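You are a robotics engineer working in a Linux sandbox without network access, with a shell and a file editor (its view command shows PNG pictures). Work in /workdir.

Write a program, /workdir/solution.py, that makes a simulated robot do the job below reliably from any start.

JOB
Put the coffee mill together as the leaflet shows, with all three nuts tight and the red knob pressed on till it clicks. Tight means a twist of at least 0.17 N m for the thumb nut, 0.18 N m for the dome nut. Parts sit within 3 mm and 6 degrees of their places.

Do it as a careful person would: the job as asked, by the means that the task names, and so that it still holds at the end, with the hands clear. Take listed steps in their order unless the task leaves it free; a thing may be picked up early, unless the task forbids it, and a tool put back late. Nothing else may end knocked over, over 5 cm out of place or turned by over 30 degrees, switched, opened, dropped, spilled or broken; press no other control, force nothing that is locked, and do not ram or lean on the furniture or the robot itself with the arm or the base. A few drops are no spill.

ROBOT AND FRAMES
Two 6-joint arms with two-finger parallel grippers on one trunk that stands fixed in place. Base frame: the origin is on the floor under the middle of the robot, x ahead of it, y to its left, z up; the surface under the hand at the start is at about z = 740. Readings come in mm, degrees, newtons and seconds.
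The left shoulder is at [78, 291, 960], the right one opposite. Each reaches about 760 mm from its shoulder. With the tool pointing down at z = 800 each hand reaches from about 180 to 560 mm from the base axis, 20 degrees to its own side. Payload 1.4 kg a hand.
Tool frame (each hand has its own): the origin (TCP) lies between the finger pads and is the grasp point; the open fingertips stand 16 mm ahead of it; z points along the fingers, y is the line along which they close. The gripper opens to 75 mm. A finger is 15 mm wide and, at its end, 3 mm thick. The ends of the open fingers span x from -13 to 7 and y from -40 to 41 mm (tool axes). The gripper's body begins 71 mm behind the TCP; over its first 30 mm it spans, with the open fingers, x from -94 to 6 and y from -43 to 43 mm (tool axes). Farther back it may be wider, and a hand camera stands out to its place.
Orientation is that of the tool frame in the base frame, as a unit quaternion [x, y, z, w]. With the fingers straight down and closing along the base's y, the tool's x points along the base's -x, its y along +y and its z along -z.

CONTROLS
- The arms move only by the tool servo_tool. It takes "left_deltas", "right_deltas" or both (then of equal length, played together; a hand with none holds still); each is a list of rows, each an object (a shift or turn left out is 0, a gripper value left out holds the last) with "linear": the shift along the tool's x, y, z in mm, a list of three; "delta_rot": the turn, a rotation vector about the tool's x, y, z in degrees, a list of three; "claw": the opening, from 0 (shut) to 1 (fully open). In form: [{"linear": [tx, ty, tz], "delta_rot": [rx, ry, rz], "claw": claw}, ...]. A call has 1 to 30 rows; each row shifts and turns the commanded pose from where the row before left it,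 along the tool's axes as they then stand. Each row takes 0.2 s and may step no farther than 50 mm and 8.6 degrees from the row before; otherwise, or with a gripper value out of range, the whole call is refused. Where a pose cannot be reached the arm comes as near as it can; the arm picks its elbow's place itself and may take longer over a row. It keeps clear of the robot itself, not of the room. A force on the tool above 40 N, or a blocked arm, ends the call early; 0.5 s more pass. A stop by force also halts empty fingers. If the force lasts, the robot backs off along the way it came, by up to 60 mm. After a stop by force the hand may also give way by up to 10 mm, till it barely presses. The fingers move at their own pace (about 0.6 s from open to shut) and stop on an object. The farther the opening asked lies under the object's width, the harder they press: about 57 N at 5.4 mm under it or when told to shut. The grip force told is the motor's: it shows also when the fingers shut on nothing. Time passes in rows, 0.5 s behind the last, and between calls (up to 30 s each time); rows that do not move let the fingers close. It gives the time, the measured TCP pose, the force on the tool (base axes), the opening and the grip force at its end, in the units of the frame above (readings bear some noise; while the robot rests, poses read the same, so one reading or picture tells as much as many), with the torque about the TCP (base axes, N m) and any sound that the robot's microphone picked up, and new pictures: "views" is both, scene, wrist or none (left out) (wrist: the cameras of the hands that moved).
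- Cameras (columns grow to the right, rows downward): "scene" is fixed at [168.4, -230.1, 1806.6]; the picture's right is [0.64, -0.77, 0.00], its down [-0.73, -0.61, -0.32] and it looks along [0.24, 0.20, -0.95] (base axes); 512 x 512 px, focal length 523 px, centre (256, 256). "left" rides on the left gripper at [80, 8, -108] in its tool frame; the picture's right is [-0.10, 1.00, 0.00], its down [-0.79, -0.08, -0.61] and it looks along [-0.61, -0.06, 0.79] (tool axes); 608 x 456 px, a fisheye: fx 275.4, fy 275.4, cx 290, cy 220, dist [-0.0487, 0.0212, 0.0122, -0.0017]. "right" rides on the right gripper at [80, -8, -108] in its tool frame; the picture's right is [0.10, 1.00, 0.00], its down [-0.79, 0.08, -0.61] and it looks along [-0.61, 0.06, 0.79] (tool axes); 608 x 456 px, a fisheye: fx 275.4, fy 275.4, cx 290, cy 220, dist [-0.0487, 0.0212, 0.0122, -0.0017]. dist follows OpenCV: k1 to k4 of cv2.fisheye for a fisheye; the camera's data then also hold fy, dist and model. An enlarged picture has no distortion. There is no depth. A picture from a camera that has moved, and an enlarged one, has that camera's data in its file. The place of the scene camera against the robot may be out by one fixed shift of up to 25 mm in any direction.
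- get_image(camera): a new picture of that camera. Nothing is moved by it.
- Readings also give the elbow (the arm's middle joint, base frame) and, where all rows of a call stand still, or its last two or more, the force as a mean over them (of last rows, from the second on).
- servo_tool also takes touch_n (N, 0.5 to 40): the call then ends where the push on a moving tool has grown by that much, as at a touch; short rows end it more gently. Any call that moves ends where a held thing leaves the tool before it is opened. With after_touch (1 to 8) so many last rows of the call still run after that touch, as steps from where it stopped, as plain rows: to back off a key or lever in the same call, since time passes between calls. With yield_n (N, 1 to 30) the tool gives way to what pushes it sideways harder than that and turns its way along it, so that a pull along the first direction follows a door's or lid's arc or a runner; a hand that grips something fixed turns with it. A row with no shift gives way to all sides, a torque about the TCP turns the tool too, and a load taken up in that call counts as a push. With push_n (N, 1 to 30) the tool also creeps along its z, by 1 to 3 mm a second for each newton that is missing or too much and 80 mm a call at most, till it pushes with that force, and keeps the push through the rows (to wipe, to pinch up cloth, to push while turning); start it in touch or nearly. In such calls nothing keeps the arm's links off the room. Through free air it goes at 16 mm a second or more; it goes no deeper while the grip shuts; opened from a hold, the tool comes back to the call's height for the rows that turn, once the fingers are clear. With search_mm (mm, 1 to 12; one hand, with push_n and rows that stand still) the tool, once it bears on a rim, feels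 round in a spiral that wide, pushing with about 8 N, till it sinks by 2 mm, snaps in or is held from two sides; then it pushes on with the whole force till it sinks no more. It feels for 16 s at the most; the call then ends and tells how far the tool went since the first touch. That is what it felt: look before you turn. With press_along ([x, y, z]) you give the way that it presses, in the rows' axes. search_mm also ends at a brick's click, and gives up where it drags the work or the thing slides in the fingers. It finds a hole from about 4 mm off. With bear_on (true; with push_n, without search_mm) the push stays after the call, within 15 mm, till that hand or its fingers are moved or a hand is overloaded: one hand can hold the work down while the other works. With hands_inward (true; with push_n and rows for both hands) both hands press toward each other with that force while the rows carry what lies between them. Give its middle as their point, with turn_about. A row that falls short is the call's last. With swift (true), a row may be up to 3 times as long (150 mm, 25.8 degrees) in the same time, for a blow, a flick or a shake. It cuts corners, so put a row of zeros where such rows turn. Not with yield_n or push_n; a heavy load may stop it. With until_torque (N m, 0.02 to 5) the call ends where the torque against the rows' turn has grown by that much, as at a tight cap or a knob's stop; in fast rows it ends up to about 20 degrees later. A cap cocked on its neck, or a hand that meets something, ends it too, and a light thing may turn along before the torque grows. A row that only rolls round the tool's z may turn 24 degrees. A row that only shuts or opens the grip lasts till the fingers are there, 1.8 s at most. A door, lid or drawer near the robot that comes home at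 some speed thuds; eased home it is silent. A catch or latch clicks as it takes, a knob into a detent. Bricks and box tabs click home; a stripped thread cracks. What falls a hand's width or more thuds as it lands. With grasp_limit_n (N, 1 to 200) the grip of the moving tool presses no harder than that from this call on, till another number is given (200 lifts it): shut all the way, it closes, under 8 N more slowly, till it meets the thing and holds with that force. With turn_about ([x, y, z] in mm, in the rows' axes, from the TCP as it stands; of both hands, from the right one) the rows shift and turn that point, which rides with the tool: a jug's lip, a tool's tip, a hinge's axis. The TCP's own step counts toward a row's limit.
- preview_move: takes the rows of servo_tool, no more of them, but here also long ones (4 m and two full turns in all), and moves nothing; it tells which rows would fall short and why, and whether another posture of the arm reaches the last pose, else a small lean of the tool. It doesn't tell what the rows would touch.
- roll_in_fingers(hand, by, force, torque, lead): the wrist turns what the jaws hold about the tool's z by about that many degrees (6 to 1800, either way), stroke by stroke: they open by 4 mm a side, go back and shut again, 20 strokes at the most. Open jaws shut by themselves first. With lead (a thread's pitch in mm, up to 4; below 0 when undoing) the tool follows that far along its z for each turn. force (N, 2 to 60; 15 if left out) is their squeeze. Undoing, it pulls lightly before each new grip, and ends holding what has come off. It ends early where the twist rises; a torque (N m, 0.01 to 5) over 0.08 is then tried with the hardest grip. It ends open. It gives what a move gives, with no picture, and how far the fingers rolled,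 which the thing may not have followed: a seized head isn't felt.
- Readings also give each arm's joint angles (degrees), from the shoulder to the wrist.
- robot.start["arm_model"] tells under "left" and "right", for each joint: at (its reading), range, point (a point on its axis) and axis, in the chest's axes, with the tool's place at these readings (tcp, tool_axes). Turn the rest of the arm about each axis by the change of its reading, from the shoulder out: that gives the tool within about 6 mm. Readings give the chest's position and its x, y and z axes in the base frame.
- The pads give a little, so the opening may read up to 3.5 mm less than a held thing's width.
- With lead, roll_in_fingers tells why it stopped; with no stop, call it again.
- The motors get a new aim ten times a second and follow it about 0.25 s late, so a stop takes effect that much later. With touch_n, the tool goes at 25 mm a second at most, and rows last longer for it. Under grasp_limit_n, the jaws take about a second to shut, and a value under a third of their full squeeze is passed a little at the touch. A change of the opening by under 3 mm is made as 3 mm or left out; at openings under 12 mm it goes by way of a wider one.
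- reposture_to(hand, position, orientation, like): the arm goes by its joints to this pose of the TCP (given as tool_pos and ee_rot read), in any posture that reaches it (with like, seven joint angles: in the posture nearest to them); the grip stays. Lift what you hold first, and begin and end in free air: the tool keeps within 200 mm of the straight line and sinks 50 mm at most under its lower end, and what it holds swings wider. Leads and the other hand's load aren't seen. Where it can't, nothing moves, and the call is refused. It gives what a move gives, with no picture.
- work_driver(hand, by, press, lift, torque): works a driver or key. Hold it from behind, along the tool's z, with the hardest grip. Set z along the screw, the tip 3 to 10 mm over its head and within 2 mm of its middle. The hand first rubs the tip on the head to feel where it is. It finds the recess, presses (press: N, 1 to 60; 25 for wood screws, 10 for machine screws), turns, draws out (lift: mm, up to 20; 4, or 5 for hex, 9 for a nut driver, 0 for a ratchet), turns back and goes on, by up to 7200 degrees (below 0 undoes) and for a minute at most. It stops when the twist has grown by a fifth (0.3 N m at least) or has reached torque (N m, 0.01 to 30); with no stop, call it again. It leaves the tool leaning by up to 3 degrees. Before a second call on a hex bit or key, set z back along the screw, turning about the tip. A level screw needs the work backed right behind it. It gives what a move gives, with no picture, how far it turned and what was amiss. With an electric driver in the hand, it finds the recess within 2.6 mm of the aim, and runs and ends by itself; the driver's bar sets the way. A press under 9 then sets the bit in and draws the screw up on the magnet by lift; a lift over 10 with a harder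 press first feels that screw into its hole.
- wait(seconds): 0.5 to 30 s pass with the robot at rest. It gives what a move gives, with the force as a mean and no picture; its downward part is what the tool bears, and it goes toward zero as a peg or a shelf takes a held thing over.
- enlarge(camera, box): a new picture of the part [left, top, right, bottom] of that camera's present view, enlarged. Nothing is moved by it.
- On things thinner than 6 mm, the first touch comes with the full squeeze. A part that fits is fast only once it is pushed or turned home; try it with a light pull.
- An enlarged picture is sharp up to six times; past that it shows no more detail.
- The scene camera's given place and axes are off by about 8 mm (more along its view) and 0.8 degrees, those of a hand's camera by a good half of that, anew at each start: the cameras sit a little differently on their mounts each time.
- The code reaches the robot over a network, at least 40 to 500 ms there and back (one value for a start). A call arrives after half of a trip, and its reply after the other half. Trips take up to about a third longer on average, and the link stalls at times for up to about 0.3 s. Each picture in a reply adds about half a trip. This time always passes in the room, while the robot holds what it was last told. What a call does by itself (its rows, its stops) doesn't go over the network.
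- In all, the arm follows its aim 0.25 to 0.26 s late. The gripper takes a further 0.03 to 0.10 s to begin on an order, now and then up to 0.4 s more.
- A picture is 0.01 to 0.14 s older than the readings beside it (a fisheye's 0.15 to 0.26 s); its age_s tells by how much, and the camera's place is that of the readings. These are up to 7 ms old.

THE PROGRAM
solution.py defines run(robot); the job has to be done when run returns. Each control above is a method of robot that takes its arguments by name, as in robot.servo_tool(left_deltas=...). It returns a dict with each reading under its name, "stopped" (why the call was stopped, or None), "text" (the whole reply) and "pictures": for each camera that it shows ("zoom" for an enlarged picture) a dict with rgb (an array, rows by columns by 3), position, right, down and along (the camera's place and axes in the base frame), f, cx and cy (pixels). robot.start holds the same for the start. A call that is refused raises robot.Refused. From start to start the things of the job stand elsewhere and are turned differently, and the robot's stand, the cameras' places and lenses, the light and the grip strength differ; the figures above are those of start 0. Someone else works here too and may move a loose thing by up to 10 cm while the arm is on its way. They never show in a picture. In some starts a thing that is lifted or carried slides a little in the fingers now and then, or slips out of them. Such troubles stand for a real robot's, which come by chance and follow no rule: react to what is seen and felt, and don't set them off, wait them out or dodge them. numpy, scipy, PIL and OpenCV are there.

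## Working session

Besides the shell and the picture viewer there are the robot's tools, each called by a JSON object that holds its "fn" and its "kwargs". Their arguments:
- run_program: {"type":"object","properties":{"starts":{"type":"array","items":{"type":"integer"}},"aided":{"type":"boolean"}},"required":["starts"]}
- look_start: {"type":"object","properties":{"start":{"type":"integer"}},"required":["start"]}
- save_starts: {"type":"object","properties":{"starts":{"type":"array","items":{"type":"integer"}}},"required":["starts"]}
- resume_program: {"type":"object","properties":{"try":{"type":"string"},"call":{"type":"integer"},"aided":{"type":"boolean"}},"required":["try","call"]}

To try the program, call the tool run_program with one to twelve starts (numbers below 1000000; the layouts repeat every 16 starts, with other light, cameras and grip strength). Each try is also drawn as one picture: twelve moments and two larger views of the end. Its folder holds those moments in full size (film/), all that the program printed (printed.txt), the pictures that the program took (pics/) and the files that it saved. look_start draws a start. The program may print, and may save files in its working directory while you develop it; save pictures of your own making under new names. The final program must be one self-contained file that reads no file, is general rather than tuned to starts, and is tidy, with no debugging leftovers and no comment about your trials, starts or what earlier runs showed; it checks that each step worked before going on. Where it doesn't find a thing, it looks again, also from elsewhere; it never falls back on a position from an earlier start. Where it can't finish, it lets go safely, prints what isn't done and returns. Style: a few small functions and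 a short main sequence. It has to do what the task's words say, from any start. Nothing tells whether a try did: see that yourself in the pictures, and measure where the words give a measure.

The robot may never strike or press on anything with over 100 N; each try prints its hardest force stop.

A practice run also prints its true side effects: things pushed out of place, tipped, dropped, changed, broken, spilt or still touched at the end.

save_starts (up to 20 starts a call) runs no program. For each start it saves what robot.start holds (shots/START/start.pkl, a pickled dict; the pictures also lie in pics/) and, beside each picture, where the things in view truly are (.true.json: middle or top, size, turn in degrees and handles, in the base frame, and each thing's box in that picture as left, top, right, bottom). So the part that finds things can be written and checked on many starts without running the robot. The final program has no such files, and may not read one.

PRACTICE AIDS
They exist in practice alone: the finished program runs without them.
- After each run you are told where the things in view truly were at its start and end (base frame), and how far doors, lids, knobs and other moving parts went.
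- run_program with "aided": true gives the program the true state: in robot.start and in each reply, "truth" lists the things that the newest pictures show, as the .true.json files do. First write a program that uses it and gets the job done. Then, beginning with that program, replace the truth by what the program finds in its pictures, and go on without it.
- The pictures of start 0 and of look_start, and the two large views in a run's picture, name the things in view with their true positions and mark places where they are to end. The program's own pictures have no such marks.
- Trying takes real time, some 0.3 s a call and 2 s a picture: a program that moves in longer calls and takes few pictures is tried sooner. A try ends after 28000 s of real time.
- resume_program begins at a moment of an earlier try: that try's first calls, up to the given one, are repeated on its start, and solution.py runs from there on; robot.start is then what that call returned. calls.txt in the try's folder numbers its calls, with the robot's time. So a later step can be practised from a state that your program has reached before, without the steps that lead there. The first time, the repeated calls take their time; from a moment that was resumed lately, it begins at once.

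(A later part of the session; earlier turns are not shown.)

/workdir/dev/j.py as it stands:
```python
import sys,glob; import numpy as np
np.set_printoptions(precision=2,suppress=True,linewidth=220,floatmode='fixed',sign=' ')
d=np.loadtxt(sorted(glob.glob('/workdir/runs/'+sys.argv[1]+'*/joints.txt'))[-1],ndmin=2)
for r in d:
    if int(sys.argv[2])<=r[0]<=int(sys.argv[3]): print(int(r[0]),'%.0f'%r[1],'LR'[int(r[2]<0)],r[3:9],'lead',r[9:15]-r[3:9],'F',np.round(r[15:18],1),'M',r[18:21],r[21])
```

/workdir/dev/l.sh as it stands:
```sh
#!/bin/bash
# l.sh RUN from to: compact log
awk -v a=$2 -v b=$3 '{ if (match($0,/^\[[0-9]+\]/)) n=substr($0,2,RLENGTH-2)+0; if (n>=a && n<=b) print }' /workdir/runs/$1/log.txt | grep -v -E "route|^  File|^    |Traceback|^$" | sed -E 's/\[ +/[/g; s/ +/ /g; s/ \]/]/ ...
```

View /workdir/dev/m.png

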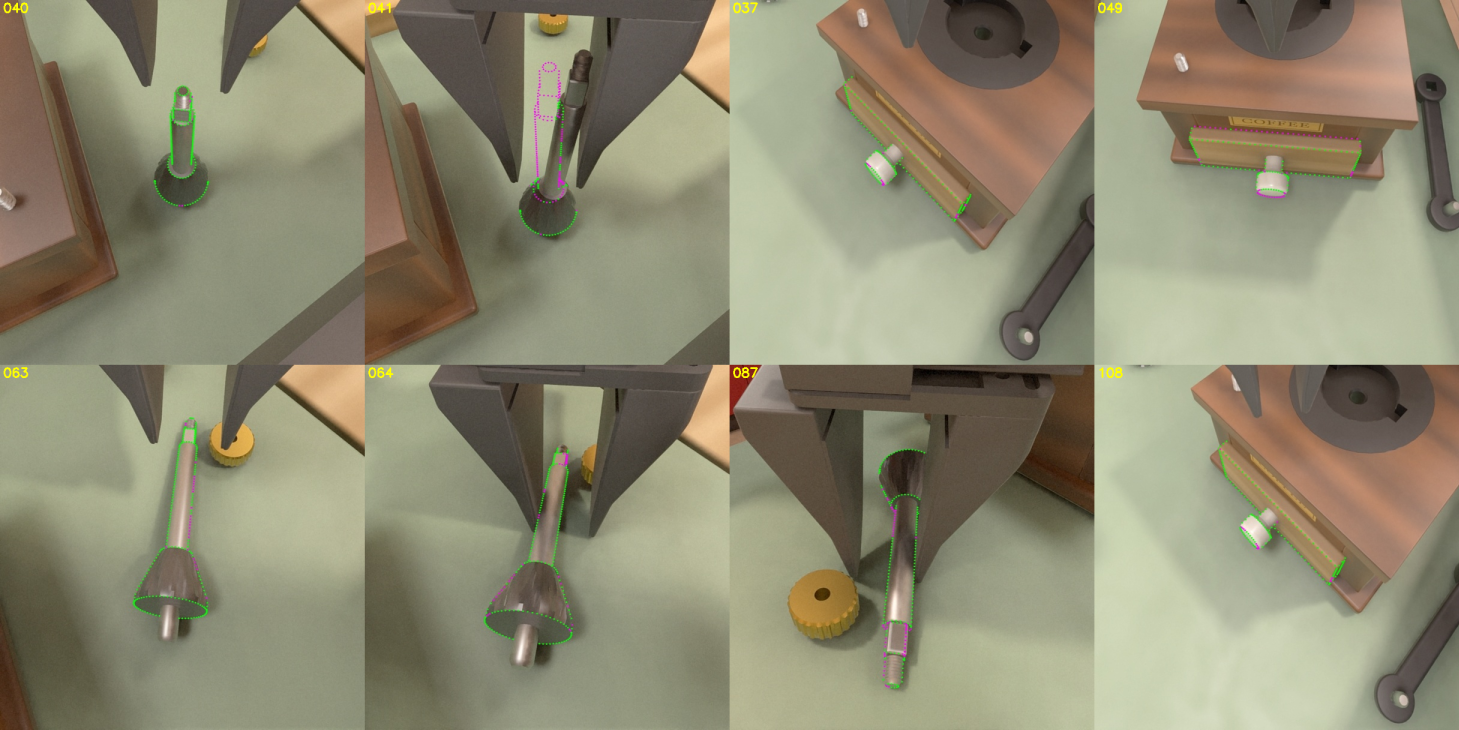

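```bash
cd /workdir/dev; python j.py 034_start19 289 296; grep "^\[29[0-3]\]" ../runs/034_start19/log.txt | cut -c1-150; echo; python j.py 034_start19 498 513; grep "^\[50[0-5]\]" ../runs/034_start19/log.txt | cut -c1-100 | head -5; echo; python j.py 034_start28 1498 1512;  grep "^\[150[0-2]\]" ../runs/034_start28/log.txt | cut -c1-100 | head -3; echo; python j.py 034_start21 961 965; echo; python j.py 034_start26 224 230;  W=150 ./l.sh 034_start26 210 232; tail -3 ../runs/034_start28/calls.txt
```

```text
290 974 R [-19.75  -5.49  95.14  80.34  -0.05  -0.58] lead [-0.28  0.99 -0.36 -0.53  0.12  0.51] F [-1.60  1.40  0.20] M [ 0.03  0.04 -0.07] 74.5
291 980 L [-17.84  66.63  25.67  78.18  22.69  40.86] lead [ 0.23 -2.10  0.40 -1.50  0.23  0.52] F [ 9.50 -3.50 -0.30] M [ 0.02  0.15 -0.06] 35.3
293 993 L [-12.83  21.82 100.98  67.76   0.70 -39.15] lead [ 0.22 -0.23 -2.30  0.37 -0.06 -0.26] F [-4.10  0.20 -2.40] M [ 0.02 -0.01 -0.02] 35.3
294 994 L [-12.85  21.77 102.26  67.70   0.74 -39.17] lead [ 0.02  0.04 -1.28  0.06 -0.04  0.02] F [-4.70  1.00 -2.20] M [ 0.02 -0.04 -0.01] 35.3
295 995 L [-12.92  21.62 102.15  67.38   0.72 -39.22] lead [ 0.08  0.20 -1.17  0.39 -0.02  0.06] F [-3.60  1.00 -1.50] M [-0.02 -0.01  0.00] 49.3
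296 996 R [-19.76  -5.17  95.02  80.26  -0.07  -0.57] lead [-0.27  0.67 -0.23 -0.45  0.14  0.50] F [ 1.40 -0.40 -0.40] M [-0.03 -0.05  0.00] 74.5
[290] route left 1 40 -1.0
[292] route left 1 40 -1.0
[293] !! the left arm was held up: stopped in row 24 (left hand): the arm was blocked; the commanded pose is now the measured one <survey survey searc

498 1739 R [ 64.23  57.47  64.68  78.48 -30.61  54.07] lead [-0.05  0.29  0.22 -0.43 -0.63  0.05] F [ 0.10  0.00  0.20] M [-0.03  0.07  0.00] 0.0
500 1741 L [19.87 -4.90 94.68 80.17  0.23  0.11] lead [ 0.04 -0.20  0.03  0.03 -0.17 -0.09] F [-0.60  0.50  0.70] M [ 0.00 -0.03 -0.01] 74.9
501 1742 L [19.87 -4.91 94.71 80.14  0.23  0.11] lead [-0.08  0.06  0.44 -0.05  0.09  0.07] F [ 0.70  1.20  1.00] M [-0.01 -0.02  0.00] 74.9
502 1743 R [ 64.24  57.44  64.75  78.44 -30.61  54.07] lead [-0.06  0.32  0.15 -0.39 -0.64  0.05] F [ 0.50  0.90 -0.20] M [ 0.01 -0.02 -0.02] 0.0
503 1744 R [ 64.24  57.44  64.75  78.44 -30.61  54.07] lead [-0.01  0.03 -0.07  0.04 -0.00  0.01] F [-0.90 -0.30 -0.10] M [ 0.00 -0.01 -0.03] 14.0
504 1746 R [ 64.50  48.47  79.56  72.37 -30.09  53.22] lead [ 0.10  0.29 -0.35  0.57 -0.13 -0.20] F [-0.60 -4.70  0.00] M [ 0.06 -0.04  0.03] 14.0
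505 1756 R [ 86.92  39.51  55.03  65.00 -10.75  13.96] lead [-60.96 -11.47  21.64  10.83  10.44 -51.39] F [ 0.40 -1.60 -3.10] M [-0.05 -0.09  0.06] 14.0
[504] route right 50 -7.63 1.38
[505] !! the right arm was held up: out of reach <find_case watch travel follow send>
[505] !! reposture_to was refused: it found no way there; nothing moved <free_hands withdraw resync 
[505] !! reposture_to was refused: it found no way there; nothing moved <free_hands withdraw resync 
[505] !! reposture_to was refused: it found no way there; nothing moved <free_hands withdraw resync 

1499 3608 L [19.99 -4.95 94.93 79.86  0.06 -0.22] lead [-0.02  0.18 -0.31  0.35 -0.29  0.16] F [-4.10 -0.70 -2.70] M [ 0.08  0.06  0.01] 34.7
1500 3613 R [ 25.00  63.28  26.67  72.19 -10.22 -45.30] lead [-0.24 -0.53 -1.59  3.26  0.03 -0.25] F [ 0.60 -0.50 -2.10] M [ 0.16 -0.25  0.03] 75.0
1502 3622 R [ 87.23  39.28  41.55  73.81 -38.78 -60.23] lead [ 27.12  -6.91  38.67 -34.94 -12.93  -6.40] F [  0.00  11.60   5.00] M [-0.15  0.07  0.08] 75.0
[1501] route right 6 21.16 -0.06
[1502] !! the right arm was held up: out of reach <survey survey search inspect watch travel follow 
[1502] !! reposture_to was refused: it found no way there; nothing moved <free_hands withdraw resync

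962 2035 R [33.08 37.85 82.55 65.53  0.98 -1.06] lead [-0.38 -0.15 -0.63 -1.78 -0.17 -1.22] F [-4.40 -3.20 -1.40] M [ 0.00  0.03  0.14] 23.7
963 2037 R [33.15 37.82 82.54 65.79  1.05 -0.98] lead [  6.13 -12.33  18.82  -8.93   0.28 112.13] F [-1.80 -1.40 -0.90] M [-0.03  0.01 -0.02] 33.9
964 2037 L [19.74 -5.45 95.08 79.99  0.05 -0.08] lead [-0.02 -0.17  0.10 -0.05 -0.03 -0.09] F [ 0.20  0.00  0.60] M [-0.02 -0.02  0.02] 74.9
965 2038 L [19.74 -5.45 95.08 79.99  0.05 -0.08] lead [ 0.03 -0.02 -0.03 -0.06 -0.02 -0.03] F [-0.20  0.40 -0.10] M [ 0.00  0.00 -0.02] 74.9

224 562 L [-21.36  19.59  98.71  61.89   1.13  -1.95] lead [-0.06 -0.68 -0.04 -0.31 -0.10 -0.35] F [ 0.70 -0.70 -0.90] M [ 0.02  0.01  0.00] 59.7
226 571 L [-21.40  19.57  98.65  61.88   1.26  -1.92] lead [-0.02 -0.66  0.01 -0.29 -0.23 -0.39] F [ 2.20 -1.20 -0.40] M [ 0.04  0.03  0.07] 23.9
227 577 L [-53.62  15.28 109.82  53.15   0.01 -99.56] lead [-0.08  0.38 -0.39  0.61  0.29 -0.45] F [-0.80  2.00  0.20] M [-0.05  0.01  0.06] 23.9
228 578 L [-53.55  15.18 109.94  53.04  -0.04 -99.63] lead [-0.15  0.48 -0.50  0.72  0.33 -0.38] F [-0.30 -0.30  0.40] M [ 0.00 -0.01 -0.02] 23.9
230 580 L [-53.55  15.18 109.94  53.04  -0.04 -99.63] lead [-0.07  0.11 -0.11  0.11  0.05  0.07] F [ 0.50  0.70  1.10] M [ 0.00  0.01  0.00] 23.9
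[215] shut case 47.1 [1.3 -1 -1.34 0.09 0.02 0.92]
[217] skimmed [-5.5 9.11 13.69 1.35 0.82 0.17]
[219] lowered [-3.45 1.18 6.28 0.37 0.64 0.15]
[223] refit mill #48 0.78 d[1.6 -1.2 -5.8 -0.4 0.1 -0.6] at [376.2 138.1 740.4] lean 0.7
[223] stand [376.17 138.12] -147.44 True []
[225] refit mill #49 0.88 d[-2.4 -1 -0.1 -0.1 -0.5 0.2] at [377.2 140 740.4] lean 0.3
[225] mounted drawer #50 0.72 d[-0.4 0.1 0.4 0.7 -0.7 0.4] at [343.2 192.6 752.5] lean 0.5 [0.17 -0.61 0.03 -0.37 0.05 0.03]
[225] fetch spindle left 0.0
[229] locate spindle #51 0.92 d[-2 3.4 0.1 0.4 -0.1 -19.1] at [288.1 63.5 740.1] lean 0.3
mishap: the left arm can't reach there
[229] !! the left arm can't reach there <assemble mount_spindle mount __init__ fetch pick_up take approach move follow>
1500 3613.4 s servo_tool
1501 3613.7 s enlarge
1502 3621.8 s servo_tool
```

```bash
cd /workdir/dev; W=150 ./l.sh 034_start26 590 712 | grep -v "refit mill\|^mishap\|base spindle\|locate"; echo; W=150 ./l.sh 034_start28 85 135 | grep -v "refit mill\|^mishap\|base spindle"; echo;  W=150 ./l.sh 034_start21 296 335 | grep -v "refit mill\|^mishap\|base spindle"
```

```text
[591] mounted hopper #153 0.88 d[-0.1 0 -0.3 0.3 -0.3 0.1] at [376.9 139.7 840.1] lean 0.3 [-0.25 -0.47 -0.18 0.32 -0.29 -0.17]
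[591] fetch bush left 8.0
[607] shut bush 19.8 [0.25 0.34 -0.29 -0.37 -0.32 0.03]
[609] refit bush #156 0.92 d[0 -0.7 -1.1 -0.2 -0 0] at [346 -156.6 755.1] lean 0.2
[611] refit bush #159 0.88 d[0.1 0 0.1 0.2 -0.4 -0] at [378.7 137.4 945.2] lean 1.2
[611] miss [0.99 -3.24 71.29 -0.74 -0.6 -1.1]
[615] refit bush #162 0.90 d[0.1 -0 0 -0.1 -0.3 0] at [375.9 139 934.2] lean 1.4
[615] miss [-0.45 -0.29 59.56 -0.88 -0.7 5.2]
[616] lower 51.5 [-0.88 -2.33 50.85 -0.06 -0.1 0.14]
[617] lower 36.85 [-0.11 -1.18 38.02 -0.33 -0.36 -0.05]
[618] lower 24.02 [-0.2 -1.88 23.69 -0.31 -0.29 -0.1]
[619] lower 9.69 [-0.55 -1.56 10.05 -0.02 -0.14 -0.09]
[620] lower -2 [-0.57 -1.7 7.31 -0.36 -0.16 -0.1]
[621] lower -2 [-0.35 -1.6 7.22 -0.76 -0.23 0.05]
[622] lower -2 [-0.02 -1.38 7.21 -0.8 -0.34 -0.04]
[623] lower -2 [0.05 -1.31 7.21 -0.8 -0.34 -0.08]
[627] mounted bush #165 0.95 d[1.2 1 3 0.7 1.3 1.2] at [377.6 140.6 883.9] lean 0.8 [1 0.23 10.22 -0.41 1 -0.08]
[627] !! the bush is not on its seat <assemble mount_bush mount>
[635] case case #166 0.93 d[1.2 -0.3 0.2 -0.5 -0.2 -0.1] at [375.9 140.2 740.2] lean 0.6
[637] mounted hopper #168 0.86 d[0 -0.2 0 0.2 -0.4 -0.1] at [376 139.7 839.8] lean 0.2 [-0.08 -0.57 -0.16 0.24 -0.43 -0.3]
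[637] fetch bush left 0.0
[642] mounted bush #171 0.93 d[-2.3 -0.6 -0.6 0.7 -1.5 -0.8] at [376.8 136.7 885.1] lean 0.2 [-0.74 -0.21 9.72 0.28 -0.31 -0.08]
[645] mounted bush #174 0.90 d[0.1 -0 -1.1 0.2 -0.3 -0.3] at [377.2 139.1 883.5] lean 0.8 [-0.45 -0.03 8.63 0.36 -0.53 -0.09]
[647] shut bush 19.4 [-0.44 0.44 0.84 -0.5 -0.07 -0.04]
[649] slipped bush #175 0.61 d[0.9 1.3 -4.1 -0.8 1.8 10] at [375.9 140.4 939.3] lean 1.2
[649] refit bush #176 0.78 d[-0.6 0.5 -1.9 -0.8 0.7 -0] at [375.6 138.9 941.5] lean 0.5
[651] slipped bush #179 0.80 d[2 1 -3 -0.9 1.3 -10] at [378.6 141.3 943] lean 1.3
[651] refit bush #180 0.78 d[0.2 0.2 -0.3 0.1 -0.1 -0] at [377.1 140.6 945.7] lean 0.4
[651] miss [0.11 1.46 71.18 0.48 -0.09 3.84]
[660] slipped bush #183 0.78 d[1.7 0.9 -2.4 -0.5 1.2 10] at [378.6 139.6 932.7] lean 1.9
[660] refit bush #184 0.79 d[-0.1 -0.1 0.1 -0 0.2 0] at [376.9 138.9 935.2] lean 0.9
[660] miss [-0.16 -0.47 61.45 -0.9 0.58 -3.04]
[661] lower 51.5 [1.72 0.09 50.19 -0.25 0.06 0.04]
[662] lower 36.19 [0.53 0.33 36.44 -0.27 -0 0.04]
[663] lower 22.44 [0.45 0.31 23.97 -0.29 -0.05 0.16]
[664] lower 9.97 [0.04 -0.17 12.08 -0.29 -0.05 0.15]
[665] lower -2 [-0.37 0.19 1.29 -0.28 -0.05 -0.18]
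[669] mounted bush #187 0.90 d[-0.8 -0.2 1.6 0.5 -1.6 -0.1] at [376.1 139.4 877] lean 1.9 [-0.81 -0.11 2.89 0.55 -1.64 -0.18]
[669] !! the bush is not on its seat <assemble mount_bush mount>
[676] case case #188 0.92 d[-0.5 -2.1 0.4 -0.6 -0 0.2] at [376.4 141.1 740.4] lean 0.6
[678] mounted hopper #190 0.85 d[-0.4 0.2 -0.1 0.3 -0.5 -0] at [376.6 139.9 839.4] lean 0.4 [-0.3 -0.29 -0.3 0.34 -0.48 -0.35]
[678] fetch bush left 8.0
[682] mounted bush #193 0.91 d[0.2 0.8 -0.7 -0.9 0.4 0.9] at [375.6 139.1 876.5] lean 1.5 [-0.71 0.2 2.17 -0.04 -1.23 -0.19]
[685] mounted bush #196 0.89 d[0 0 -1 -0.1 -0 0.4] at [376.1 139.8 875.8] lean 1.6 [-0.51 0.23 1.22 -0.17 -1.11 -0.19]
[688] shut bush 19.4 [-0.07 -0.15 0.21 -0.73 0.56 -0.12]
[690] slipped bush #197 0.72 d[0.9 0.2 -1.4 -0.2 1.2 -9.9] at [376.6 139.7 939.1] lean 0.3
[690] refit bush #198 0.68 d[0.2 0.3 -0.5 -0.2 0.8 -0] at [376 139.7 940.1] lean 0.6
[692] slipped bush #201 0.75 d[2.4 -0.1 -2.7 -0.2 1.8 0] at [377.7 140 942.2] lean 1.6
[692] refit bush #202 0.73 d[0.5 0.1 -0.7 -0.3 0.1 0] at [376.6 140.9 944.2] lean 0.2
[692] miss [-0.3 0.31 69.63 -0.04 0.27 -1.87]
[697] slipped bush #205 0.78 d[2 -0.2 -2.1 -0.2 1.6 0] at [378.2 139.5 934.3] lean 1.7
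[697] refit bush #206 0.77 d[0.2 -0 -0.3 -0.1 0.4 0] at [377 140.4 936.1] lean 0.4
[697] miss [0.34 0.81 61.63 0.1 0.85 -4.64]
[699] slipped bush #209 0.81 d[1.1 -0.1 -1.1 -0.1 1.4 0] at [377.3 139.7 935] lean 1.8
[699] refit bush #210 0.78 d[0.1 -0 -0.1 0 0.1 0] at [376.8 140.1 936] lean 0.6
[699] miss [0.45 0.11 61.47 -0.01 0.97 -4.46]
[700] lower 51.5 [1.94 -1.35 50.69 -0.03 -0.22 -0.41]
[701] lower 36.69 [0.7 -1.29 34.81 -0.05 -0.25 -0.19]
[702] lower 20.81 [0.87 -0.97 21.8 0.02 -0.09 -0.18]
[703] lower 7.8 [1.23 -0.88 8.02 0.03 0.01 -0.16]
[704] lower -2 [0.04 -0.71 -0.05 0.03 -0.12 -0.16]
[708] mounted bush #213 0.92 d[-1 0.6 2.5 0.4 -1.1 -0.4] at [375.6 139.5 876.4] lean 1.5 [-0.79 0.04 2.47 0.32 -1.27 -0.16]
== checkpoint 7 708
== done bush clock None
[708] fetch lid left 0.0

[89] locate ring burr #16 0.84 d[0.3 -2.3 -0.3 0.1 -0.2 -0.6] at [304.8 -25.4 740.3] lean 0.3
[92] locate ring burr #17 0.84 d[-0.2 0 -0.2 0 -0 0.8] at [304.7 -25.5 740.1] lean 0.4
[97] shut ring burr 41.0 [-0.56 -0 -0.55 0.11 -0.33 -0.1]
[99] refit ring burr #18 0.81 d[0.4 0.1 -0.6 0.2 -0.3 0.1] at [302.8 -27.5 753.2] lean 0.5
[100] !! the right arm was held up: stopped in row 6 (right hand): the held thing left the tool; the commanded pose is now the measured one <assemble 
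[106] case case #19 0.94 d[1.8 0.3 0.3 0.4 -0.2 0.1] at [478.3 -23.8 740.4] lean 0.4
[126] inspected ring burr #20 0.84 d[-0 -0 0 -0 -0 -0] at [299.5 -23 740] lean 0.4 [290 -12.5 740]
[126] ring burr 0.84 [299.57 -23 750.74] 0.35
[126] stand [298.32 36.22] 88.96 False ['ring burr']
[126] carry ring burr right 0.0 0.35 [322.5 -145 740] 0.0
[130] locate ring burr #21 0.84 d[-0.5 0.4 0.4 -0 -0.3 -0.3] at [298.9 -23.1 740.4] lean 0.4
[134] locate ring burr #22 0.86 d[-0.1 -0.5 -0.1 -0.2 0.1 0.5] at [299.3 -23.5 740.3] lean 0.2

[296] lower -2 [-0.24 0.8 1.34 0.2 0.08 0.14]
[300] mounted ring burr #78 0.88 d[0.3 -0.1 -0.1 -0.5 0 0.1] at [365.6 -143.9 831.1] lean 0.4 [0.03 0.62 1.21 -0.34 0.1 0.21]
== checkpoint 3 300
== done ring burr clock None
[300] fetch hopper right 16.0
[304] locate hopper #79 0.03 d[19.6 8.6 0.2 0 0 1] at [405.7 107.5 739.9] lean 0.1
[304] !! the hopper is not where it was <assemble <lambda> mount __init__ fetch pick_up take approach locate>
[311] case case #80 0.93 d[-0.3 -0.7 -0.4 -0.1 -0.1 0.1] at [365.7 -143.5 739.6] lean 0.2
[334] inspected hopper #81 0.94 d[-0 0 0 -0 0 -0] at [329.8 102.4 741.2] lean 0.1 [327.5 95 740]
[334] hopper 0.94 [329.83 102.42 761.75] 0.06
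[334] fetch hopper right 16.0
```

```bash
cd /workdir; ls; wc -l src/*.py; cat src/a_geometry.py src/d_arm.py
```

```text
dev
pics
runs
shots
solution.py
src
src_030
src_034
src_bak1
start0
   157 src/a_geometry.py
   281 src/b_vision.py
    99 src/c_parts.py
   205 src/d_arm.py
    60 src/e_calibration.py
   156 src/f_world.py
    65 src/g_survey.py
   210 src/h_finding.py
   302 src/i_handling.py
   191 src/j_fitting.py
   148 src/k_screwing.py
   186 src/l_case.py
   170 src/m_crank.py
   131 src/z_main.py
  2361 total
"""Puts the coffee mill together in the order of its leaflet.

Parts are found by fitting their outlines to the hand cameras' pictures. Sightings of the case
calibrate the arms, and every step is looked at before the next one begins. Units: mm, degrees, N.
"""
from functools import cache
from itertools import product

import cv2
import numpy as np
from scipy.spatial import ConvexHull
from scipy.spatial.transform import Rotation

MAT = 740.0
inv, norm = np.linalg.inv, np.linalg.norm


class Failed(Exception):
    """A step did not work."""


# ---------------------------------------------------------------- geometry

def unit(v):
    return v / (norm(v, axis=-1, keepdims=True) + 1e-12)


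def frame(place=(0, 0, 0), turn=(0, 0, 0)):
    """A pose from a position and a rotation vector."""
    pose = np.eye(4)
    pose[:3, :3] = cv2.Rodrigues(np.radians(np.array(turn, float)))[0]
    pose[:3, 3] = place
    return pose


def shift(x=0, y=0, z=0):
    return frame((x, y, z))


def turn(x=0, y=0, z=0):
    return frame(turn=(x, y, z))


def twist(six):
    return frame(six[:3], six[3:])


def untwist(pose):
    return np.r_[pose[:3, 3], Rotation.from_matrix(pose[:3, :3]).as_rotvec(degrees=True)]


def apply(pose, points):
    return np.asarray(points, float) @ pose[:3, :3].T + pose[:3, 3]


def between(a, b, share):
    step = untwist(inv(a) @ b)
    return a @ twist(step * share)


def wrap(angle, period=360):
    return (angle + period / 2) % period - period / 2


def heading(vector):
    return np.degrees(np.arctan2(vector[1], vector[0]))


def lean(pose):
    """The angle between a pose's z and the vertical."""
    return np.degrees(np.arccos(np.clip(pose[2, 2], -1, 1)))


def above(pose, height):
    return shift(z=height) @ pose


def about(place, rotation):
    """A turn about a place."""
    return frame(place, rotation) @ frame(-np.asarray(place))


def on_mat(x, y, yaw=0):
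    return frame((x, y, MAT), (0, 0, yaw))


def pointing(place, yaw, tilt):
    """A tool pose, fingers down but leaning by tilt toward the heading yaw."""
    return frame(place, (0, 0, yaw)) @ turn(y=180 - tilt)


def slopes(function, at, step=1e-3):
    """The Jacobian of a function by differences."""
    value = function(at)
    return np.stack([(function(at + step * d) - value) / step for d in np.eye(len(at))], -1)


# ---------------------------------------------------------------- kinematics

SIDES = {"left": 1, "right": -1}
RANGES = np.array([[-148, 148], [-88, 118], [20, 175], [-88, 88], [-88, 88], [-118, 118]], float)
AXES = (2, 1, 1, 1, 0, 2)
LINKS = ([0, 0, 0], [20, 0, 0], [0, 0, 264], [245, 0, 60], [0, 0, -74], [0, 0, 0])
ZEROS = (0, 0, -90, -90, 0, 0)
FLANGE = frame((-44, 0, -166.3), (0, 180, 0))
MASSES = ((1, [0, 0, 132], 1.2), (2, [120, 0, 50], 1.0), (3, [20, 0, -40], 0.45), (4, [0, 0, -10], 0.4),
          (5, [0, 0, -70], 0.7))


def shoulder(side):
    return np.array([60.0, 300.0 * SIDES[side], 960.0])


def chain(side, joints):
    """The frames of the six joints and of the tool."""
    frames = [frame(shoulder(side))]
    for link, axis, zero, angle in zip(LINKS, AXES, ZEROS, joints):
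        frames.append(frames[-1] @ frame(link, np.eye(3)[axis] * (angle + zero)))
    return np.array(frames[1:] + [frames[-1] @ FLANGE])


def forward(side, joints):
    return chain(side, joints)[-1]


def inverse(side, pose):
    """The joint angles for a tool pose; not-a-number where it is too far."""
    wrist = pose @ inv(FLANGE)
    swing = heading(wrist[:3, 3] - shoulder(side))
    wrist = turn(z=-swing) @ frame(-shoulder(side)) @ wrist
    pitch, bend, roll = Rotation.from_matrix(wrist[:3, :3]).as_euler("YXZ", degrees=True)
    x, _, z = wrist[:3, 3] - apply(turn(y=pitch), LINKS[4]) - LINKS[1]
    upper, fore = norm(LINKS[2]), norm(LINKS[3])
    cosine = (x * x + z * z - upper ** 2 - fore ** 2) / (2 * upper * fore)
    if abs(cosine) > 1:
        return np.full(6, np.nan)
    knee = np.arccos(cosine)
    lift = heading([z, x]) - heading([upper + fore * cosine, fore * np.sin(knee)])
    elbow = np.degrees(knee) + heading(LINKS[3][::2])
    return np.array([swing, lift, elbow, pitch + 180 - lift - elbow, bend, roll])


def leeway(joints):
    """How far the joints are from their limits."""
    return np.nan_to_num(np.minimum(joints - RANGES[:, 0], RANGES[:, 1] - joints).min(), nan=-99)


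def torques(frames, place, force, moment=(0, 0, 0)):
    """The joint torques (N m) of a force at a place and a moment."""
    axes = frames[np.arange(6), :3, AXES]
    return ((np.cross(place - frames[:6, :3, 3], force) / 1000 + moment) * axes).sum(1)


def own_weight(side, joints):
    frames = chain(side, joints)
    return sum(torques(frames, apply(frames[link], at), [0, 0, -9.81 * mass]) * (np.arange(6) <= link)
               for link, at, mass in MASSES)
# ---------------------------------------------------------------- one arm

# An arm's errors: joint offsets, give per N m, play, the place of its base and that of its camera.
USUAL_ERRORS = np.r_[np.zeros(6), 0, 0.055, 0.03, 0.28, 0.6, 0, 0.17, 0.06, 0.03, 0.03, 0.11, 0.07,
                     0, 0, -2, 0, -1.15, 0, np.zeros(6)]
ERROR_SPREAD = np.r_[0.8, 1, 1, 3.5, 2.5, 3, 0.001, 0.03, 0.06, 0.2, 0.3, 0.001, np.full(6, 0.035),
                     4, 4, 2, 0.35, 0.35, 0.1, 3, 3, 4, 0.35, 0.35, 0.35]
FRICTION = np.array([0.3, 1.15, 0.9, 0.85, 0.7, 0.6])
SUBSETS = [np.flatnonzero([n >> joint & 1 for joint in range(6)]) for n in range(1, 64)]
STIFFNESS = np.array([1.4, 1.4, 1.4, 0.165, 0.165, 0.165])
OPEN, NO_LOAD = 75.0, (np.zeros(3), 0)


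def camera_pose(picture):
    axes = np.array([picture["right"], picture["down"], picture["along"]]).T
    return frame(picture["position"], Rotation.from_matrix(axes).as_rotvec(degrees=True))


class Arm:
    """Moves a soft arm by its joints, against their friction, and tells where it truly is."""

    def __init__(self, robot, side):
        self.robot, self.side, self.errors = robot, side, USUAL_ERRORS.copy()
        self.reply = robot.start
        self.joints = self.order = inverse(side, self.reading(robot.start))
        self.flank, self.drag = np.zeros(6), np.array([-FRICTION, FRICTION])
        self.width, self.load, self.busy = OPEN, NO_LOAD, False
        self.bound_for, self.haven, self.shunned, self.clicks = None, None, [], 0
        self.lens = robot.start["pictures"][side]
        self.mount = inv(self.reading(robot.start)) @ camera_pose(self.lens)
        self.fingers = inv(self.mount)
        self.find_fingers()

    def find_fingers(self):
        """Measures where the fingers sit before the camera."""
        view, hand = View(self.lens, self.mount), hand_shape(OPEN)
        guesses = [frame(self.mount[:3, 2] * depth) for depth in range(-12, 13, 2)]
        pose, found, _ = seek(view, hand, guesses, 10, within(5, 0.3), tries=4, slack=0.7)
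        if found > 0.5:
            self.fingers = inv(self.mount) @ pose

    def reading(self, reply):
        rotation = Rotation.from_quat(reply[self.side + "_ee_rot"])
        return frame(reply[self.side + "_tool_pos"], rotation.as_rotvec(degrees=True))

    def camera(self, joints=None, flank=None, errors=None):
        joints, flank = self.joints if joints is None else joints, self.flank if flank is None else flank
        offset, give, play, base, mount = (self.errors if errors is None else errors).reshape(5, 6)
        true = joints + offset + give * own_weight(self.side, joints) - play * flank
        root = frame(shoulder(self.side))
        return root @ twist(base) @ inv(root) @ forward(self.side, true) @ self.mount @ twist(mount)

    def hand(self, joints=None, flank=None):
        return self.camera(joints, flank) @ self.fingers

    @property
    def pose(self):
        return self.hand()

    def body(self):
        return Thing("hand", self.pose, gripper(round(self.width)))

    def off_trunk(self, joints, width):
        """How much nearer to the trunk the robot would let the hand come."""
        return gap(apply(forward(self.side, joints), gripper(width).skin), TRUNK.solids) - 4

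    def solve(self, goal):
        """The joint readings at which the hand truly is at the goal."""
        aim = goal @ inv(self.hand()) @ forward(self.side, self.joints)
        for _ in range(3):
            joints = inverse(self.side, aim)
            if np.isnan(joints).any():
                break
            aim = aim @ inv(self.hand(joints, np.zeros(6))) @ goal
        return inverse(self.side, aim)

    def track(self, joints):
        play = USUAL_ERRORS[12:18]
        self.flank, self.joints = (self.flank + (joints - self.joints) / play).clip(-1, 1), joints

    def note(self, reply):
        self.track(inverse(self.side, self.reading(reply)))
        self.width, self.reply = reply[self.side + "_grip_width"], reply
        self.clicks += "click" in reply["text"]
        log("joints", self)

    def ask(self, control, **arguments):
        try:
            return getattr(self.robot, control)(**arguments)
        except self.robot.Refused as refusal:
            raise Failed(f"{control} was refused: {refusal}") from refusal

    def sag(self, joints):
        """How far the joints give under the load: a weight at a point of the hand."""
        frames, (point, weight) = chain(self.side, joints), self.load
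        return torques(frames, apply(frames[-1], point), [0, 0, -weight]) / STIFFNESS

    def send(self, orders, width=None, **options):
        """Plays commanded joint angles as rows, after setting the jaws to a width."""
        rows = [] if width is None else [{"claw": float(np.clip(width / OPEN, 0, 1))}]
        for order in (order - self.sag(order) for order in orders):
            first, whole = self.order, untwist(inv(forward(self.side, self.order)) @ forward(self.side, order))
            count = int(max(norm(whole[:3]) / 45, norm(whole[3:]) / (24 if options.get("swift") else 8))) + 1
            for k in range(1, count + 1):
                last, self.order = self.order, first + (order - first) * k / count
                step = untwist(inv(forward(self.side, last)) @ forward(self.side, self.order))
                rows.append({"linear": step[:3].tolist(), "delta_rot": step[3:].tolist()})
        for k in range(0, len(rows), 30):
            self.note(self.ask("servo_tool", **{self.side + "_deltas": rows[k:k + 30]}, **options))
            if self.reply["stopped"] or any("out of reach" in key for key in self.reply):
                self.order = self.joints
                raise Failed(f"the {self.side} arm was held up: {self.reply['stopped'] or 'out of reach'}")

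    def follow(self, path, **options):
        """Leads the joints along a path, ahead of it by their friction."""
        orders, last, lead = [], self.joints, self.order + self.sag(self.joints) - self.joints
        if min(leeway(joints) for joints in path) < 0:
            raise Failed(f"the {self.side} arm can't reach there")
        for joints in path:
            lead = (lead + 8 * (joints - last)).clip(*self.drag * 0.9)
            orders.append(joints + lead)
            last = joints
        self.send(orders + [orders[-1], orders[-1], last + self.drag.mean(0)], **options)

    def straight(self, goal, start=None, step=12):
        """The joint path of a straight line."""
        start = self.hand() if start is None else start
        way = untwist(inv(start) @ goal)
        count = int(max(norm(way[:3]) / step, norm(way[3:]) / 6)) + 1
        return [self.solve(between(start, goal, k / count)) for k in range(1, count + 1)]

    def way(self, pose, point, weights):
        """The weighted shift of a point of the hand and its turn, from here to a pose, in the room's axes."""
        now = self.pose
        return np.r_[apply(pose, point) - apply(now, point), untwist(pose @ inv(now))[3:]] * weights

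    def nudge(self, goal, point, weights):
        """One pulse toward the goal, by the few joints that help most."""
        rates = slopes(lambda joints: self.way(self.hand(joints), point, weights), self.joints)
        wanted = self.way(goal, point, weights)
        options = []
        for subset in SUBSETS:
            step = np.zeros(6)
            step[subset] = np.linalg.lstsq(rates[:, subset], wanted, rcond=None)[0]
            scatter = (0.09 * FRICTION ** 0.5 * (step != 0) + 0.15 * abs(step)) * norm(rates, axis=0)
            options.append((norm(wanted - rates @ step) ** 2 + norm(scatter) ** 2, tuple(step)))
        step, before = np.array(min(options)[1]), self.joints
        way_of, up = np.sign(step), (step > 0).astype(int)
        step += (way_of - self.flank) * abs(way_of) * self.errors[12:18]
        rest = self.drag.mean(0)
        pulse = before + step + np.where(way_of, 1.1 * self.drag[up, range(6)], rest)
        self.send([pulse, pulse, before + step + rest])
        short = (before + step - self.joints) * abs(way_of)
        stuck = way_of * (abs(self.joints - before) < 0.05)
        self.drag[up, range(6)] += (0.4 * short + 0.03 * stuck).clip(-0.2, 0.2)
        self.drag = self.drag.clip([-2.2 * FRICTION, 0.2 * FRICTION], [-0.2 * FRICTION, 2.2 * FRICTION])

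    def settle(self, goal, tolerance, point=(0, 0, 0), weights=(1, 1, 1, 0.5, 0.5, 0.5)):
        """Nudges the hand till this point of it is where the goal has it."""
        if abs(self.solve(goal) - self.joints)[:5].max() > 1.5:
            self.move(goal)
        for _ in range(8):
            if norm(self.way(goal, point, weights)) < tolerance:
                break
            self.nudge(goal, point, weights)

    def move(self, goal, tolerance=None):
        self.follow(self.straight(goal))
        if tolerance:
            self.settle(goal, tolerance)

    def relax(self):
        """Stops pushing."""
        self.send([self.joints + self.drag.mean(0)])

    def jaws(self, width):
        self.send([], width)

    def resync(self):
        """Makes the robot's commanded pose the present one, as rows add up small errors."""
        pose = forward(self.side, self.joints)
        self.note(self.ask("reposture_to", hand=self.side, position=pose[:3, 3].tolist(),
                           orientation=Rotation.from_matrix(pose[:3, :3]).as_quat().tolist(),
                           like=self.reply[self.side + "_joint angles"]))
        self.order = inverse(self.side, pose)

    def look(self, place=None, radius=0):
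        """A picture from the hand's camera: all of it, or enlarged to so many mm round a place."""
        camera = self.camera()
        if place is None:
            picture = self.ask("get_image", camera=self.side)["pictures"][self.side]
        else:
            middle = View(self.lens, camera).project(np.array(place, float)).clip(50, (558, 406))
            half = np.clip(self.lens["f"] * np.arctan2(radius, norm(place - camera[:3, 3])), 50, 170)
            box = np.r_[middle - half, middle + half].clip(0, (608, 456, 608, 456))
            picture = self.ask("enlarge", camera=self.side, box=[int(edge) for edge in box])["pictures"]["zoom"]
        view = View(picture, camera, hand_shape(round(self.width)).placed(self.pose))
        view.arm, view.joints, view.flank = self, self.joints, self.flank
        return view


def swing(start, goal, step=4.0):
    """The joint path that turns all joints evenly."""
    count = int(abs(goal - start).max() / step) + 1
    return [start + (goal - start) * k / count for k in range(1, count + 1)]
```

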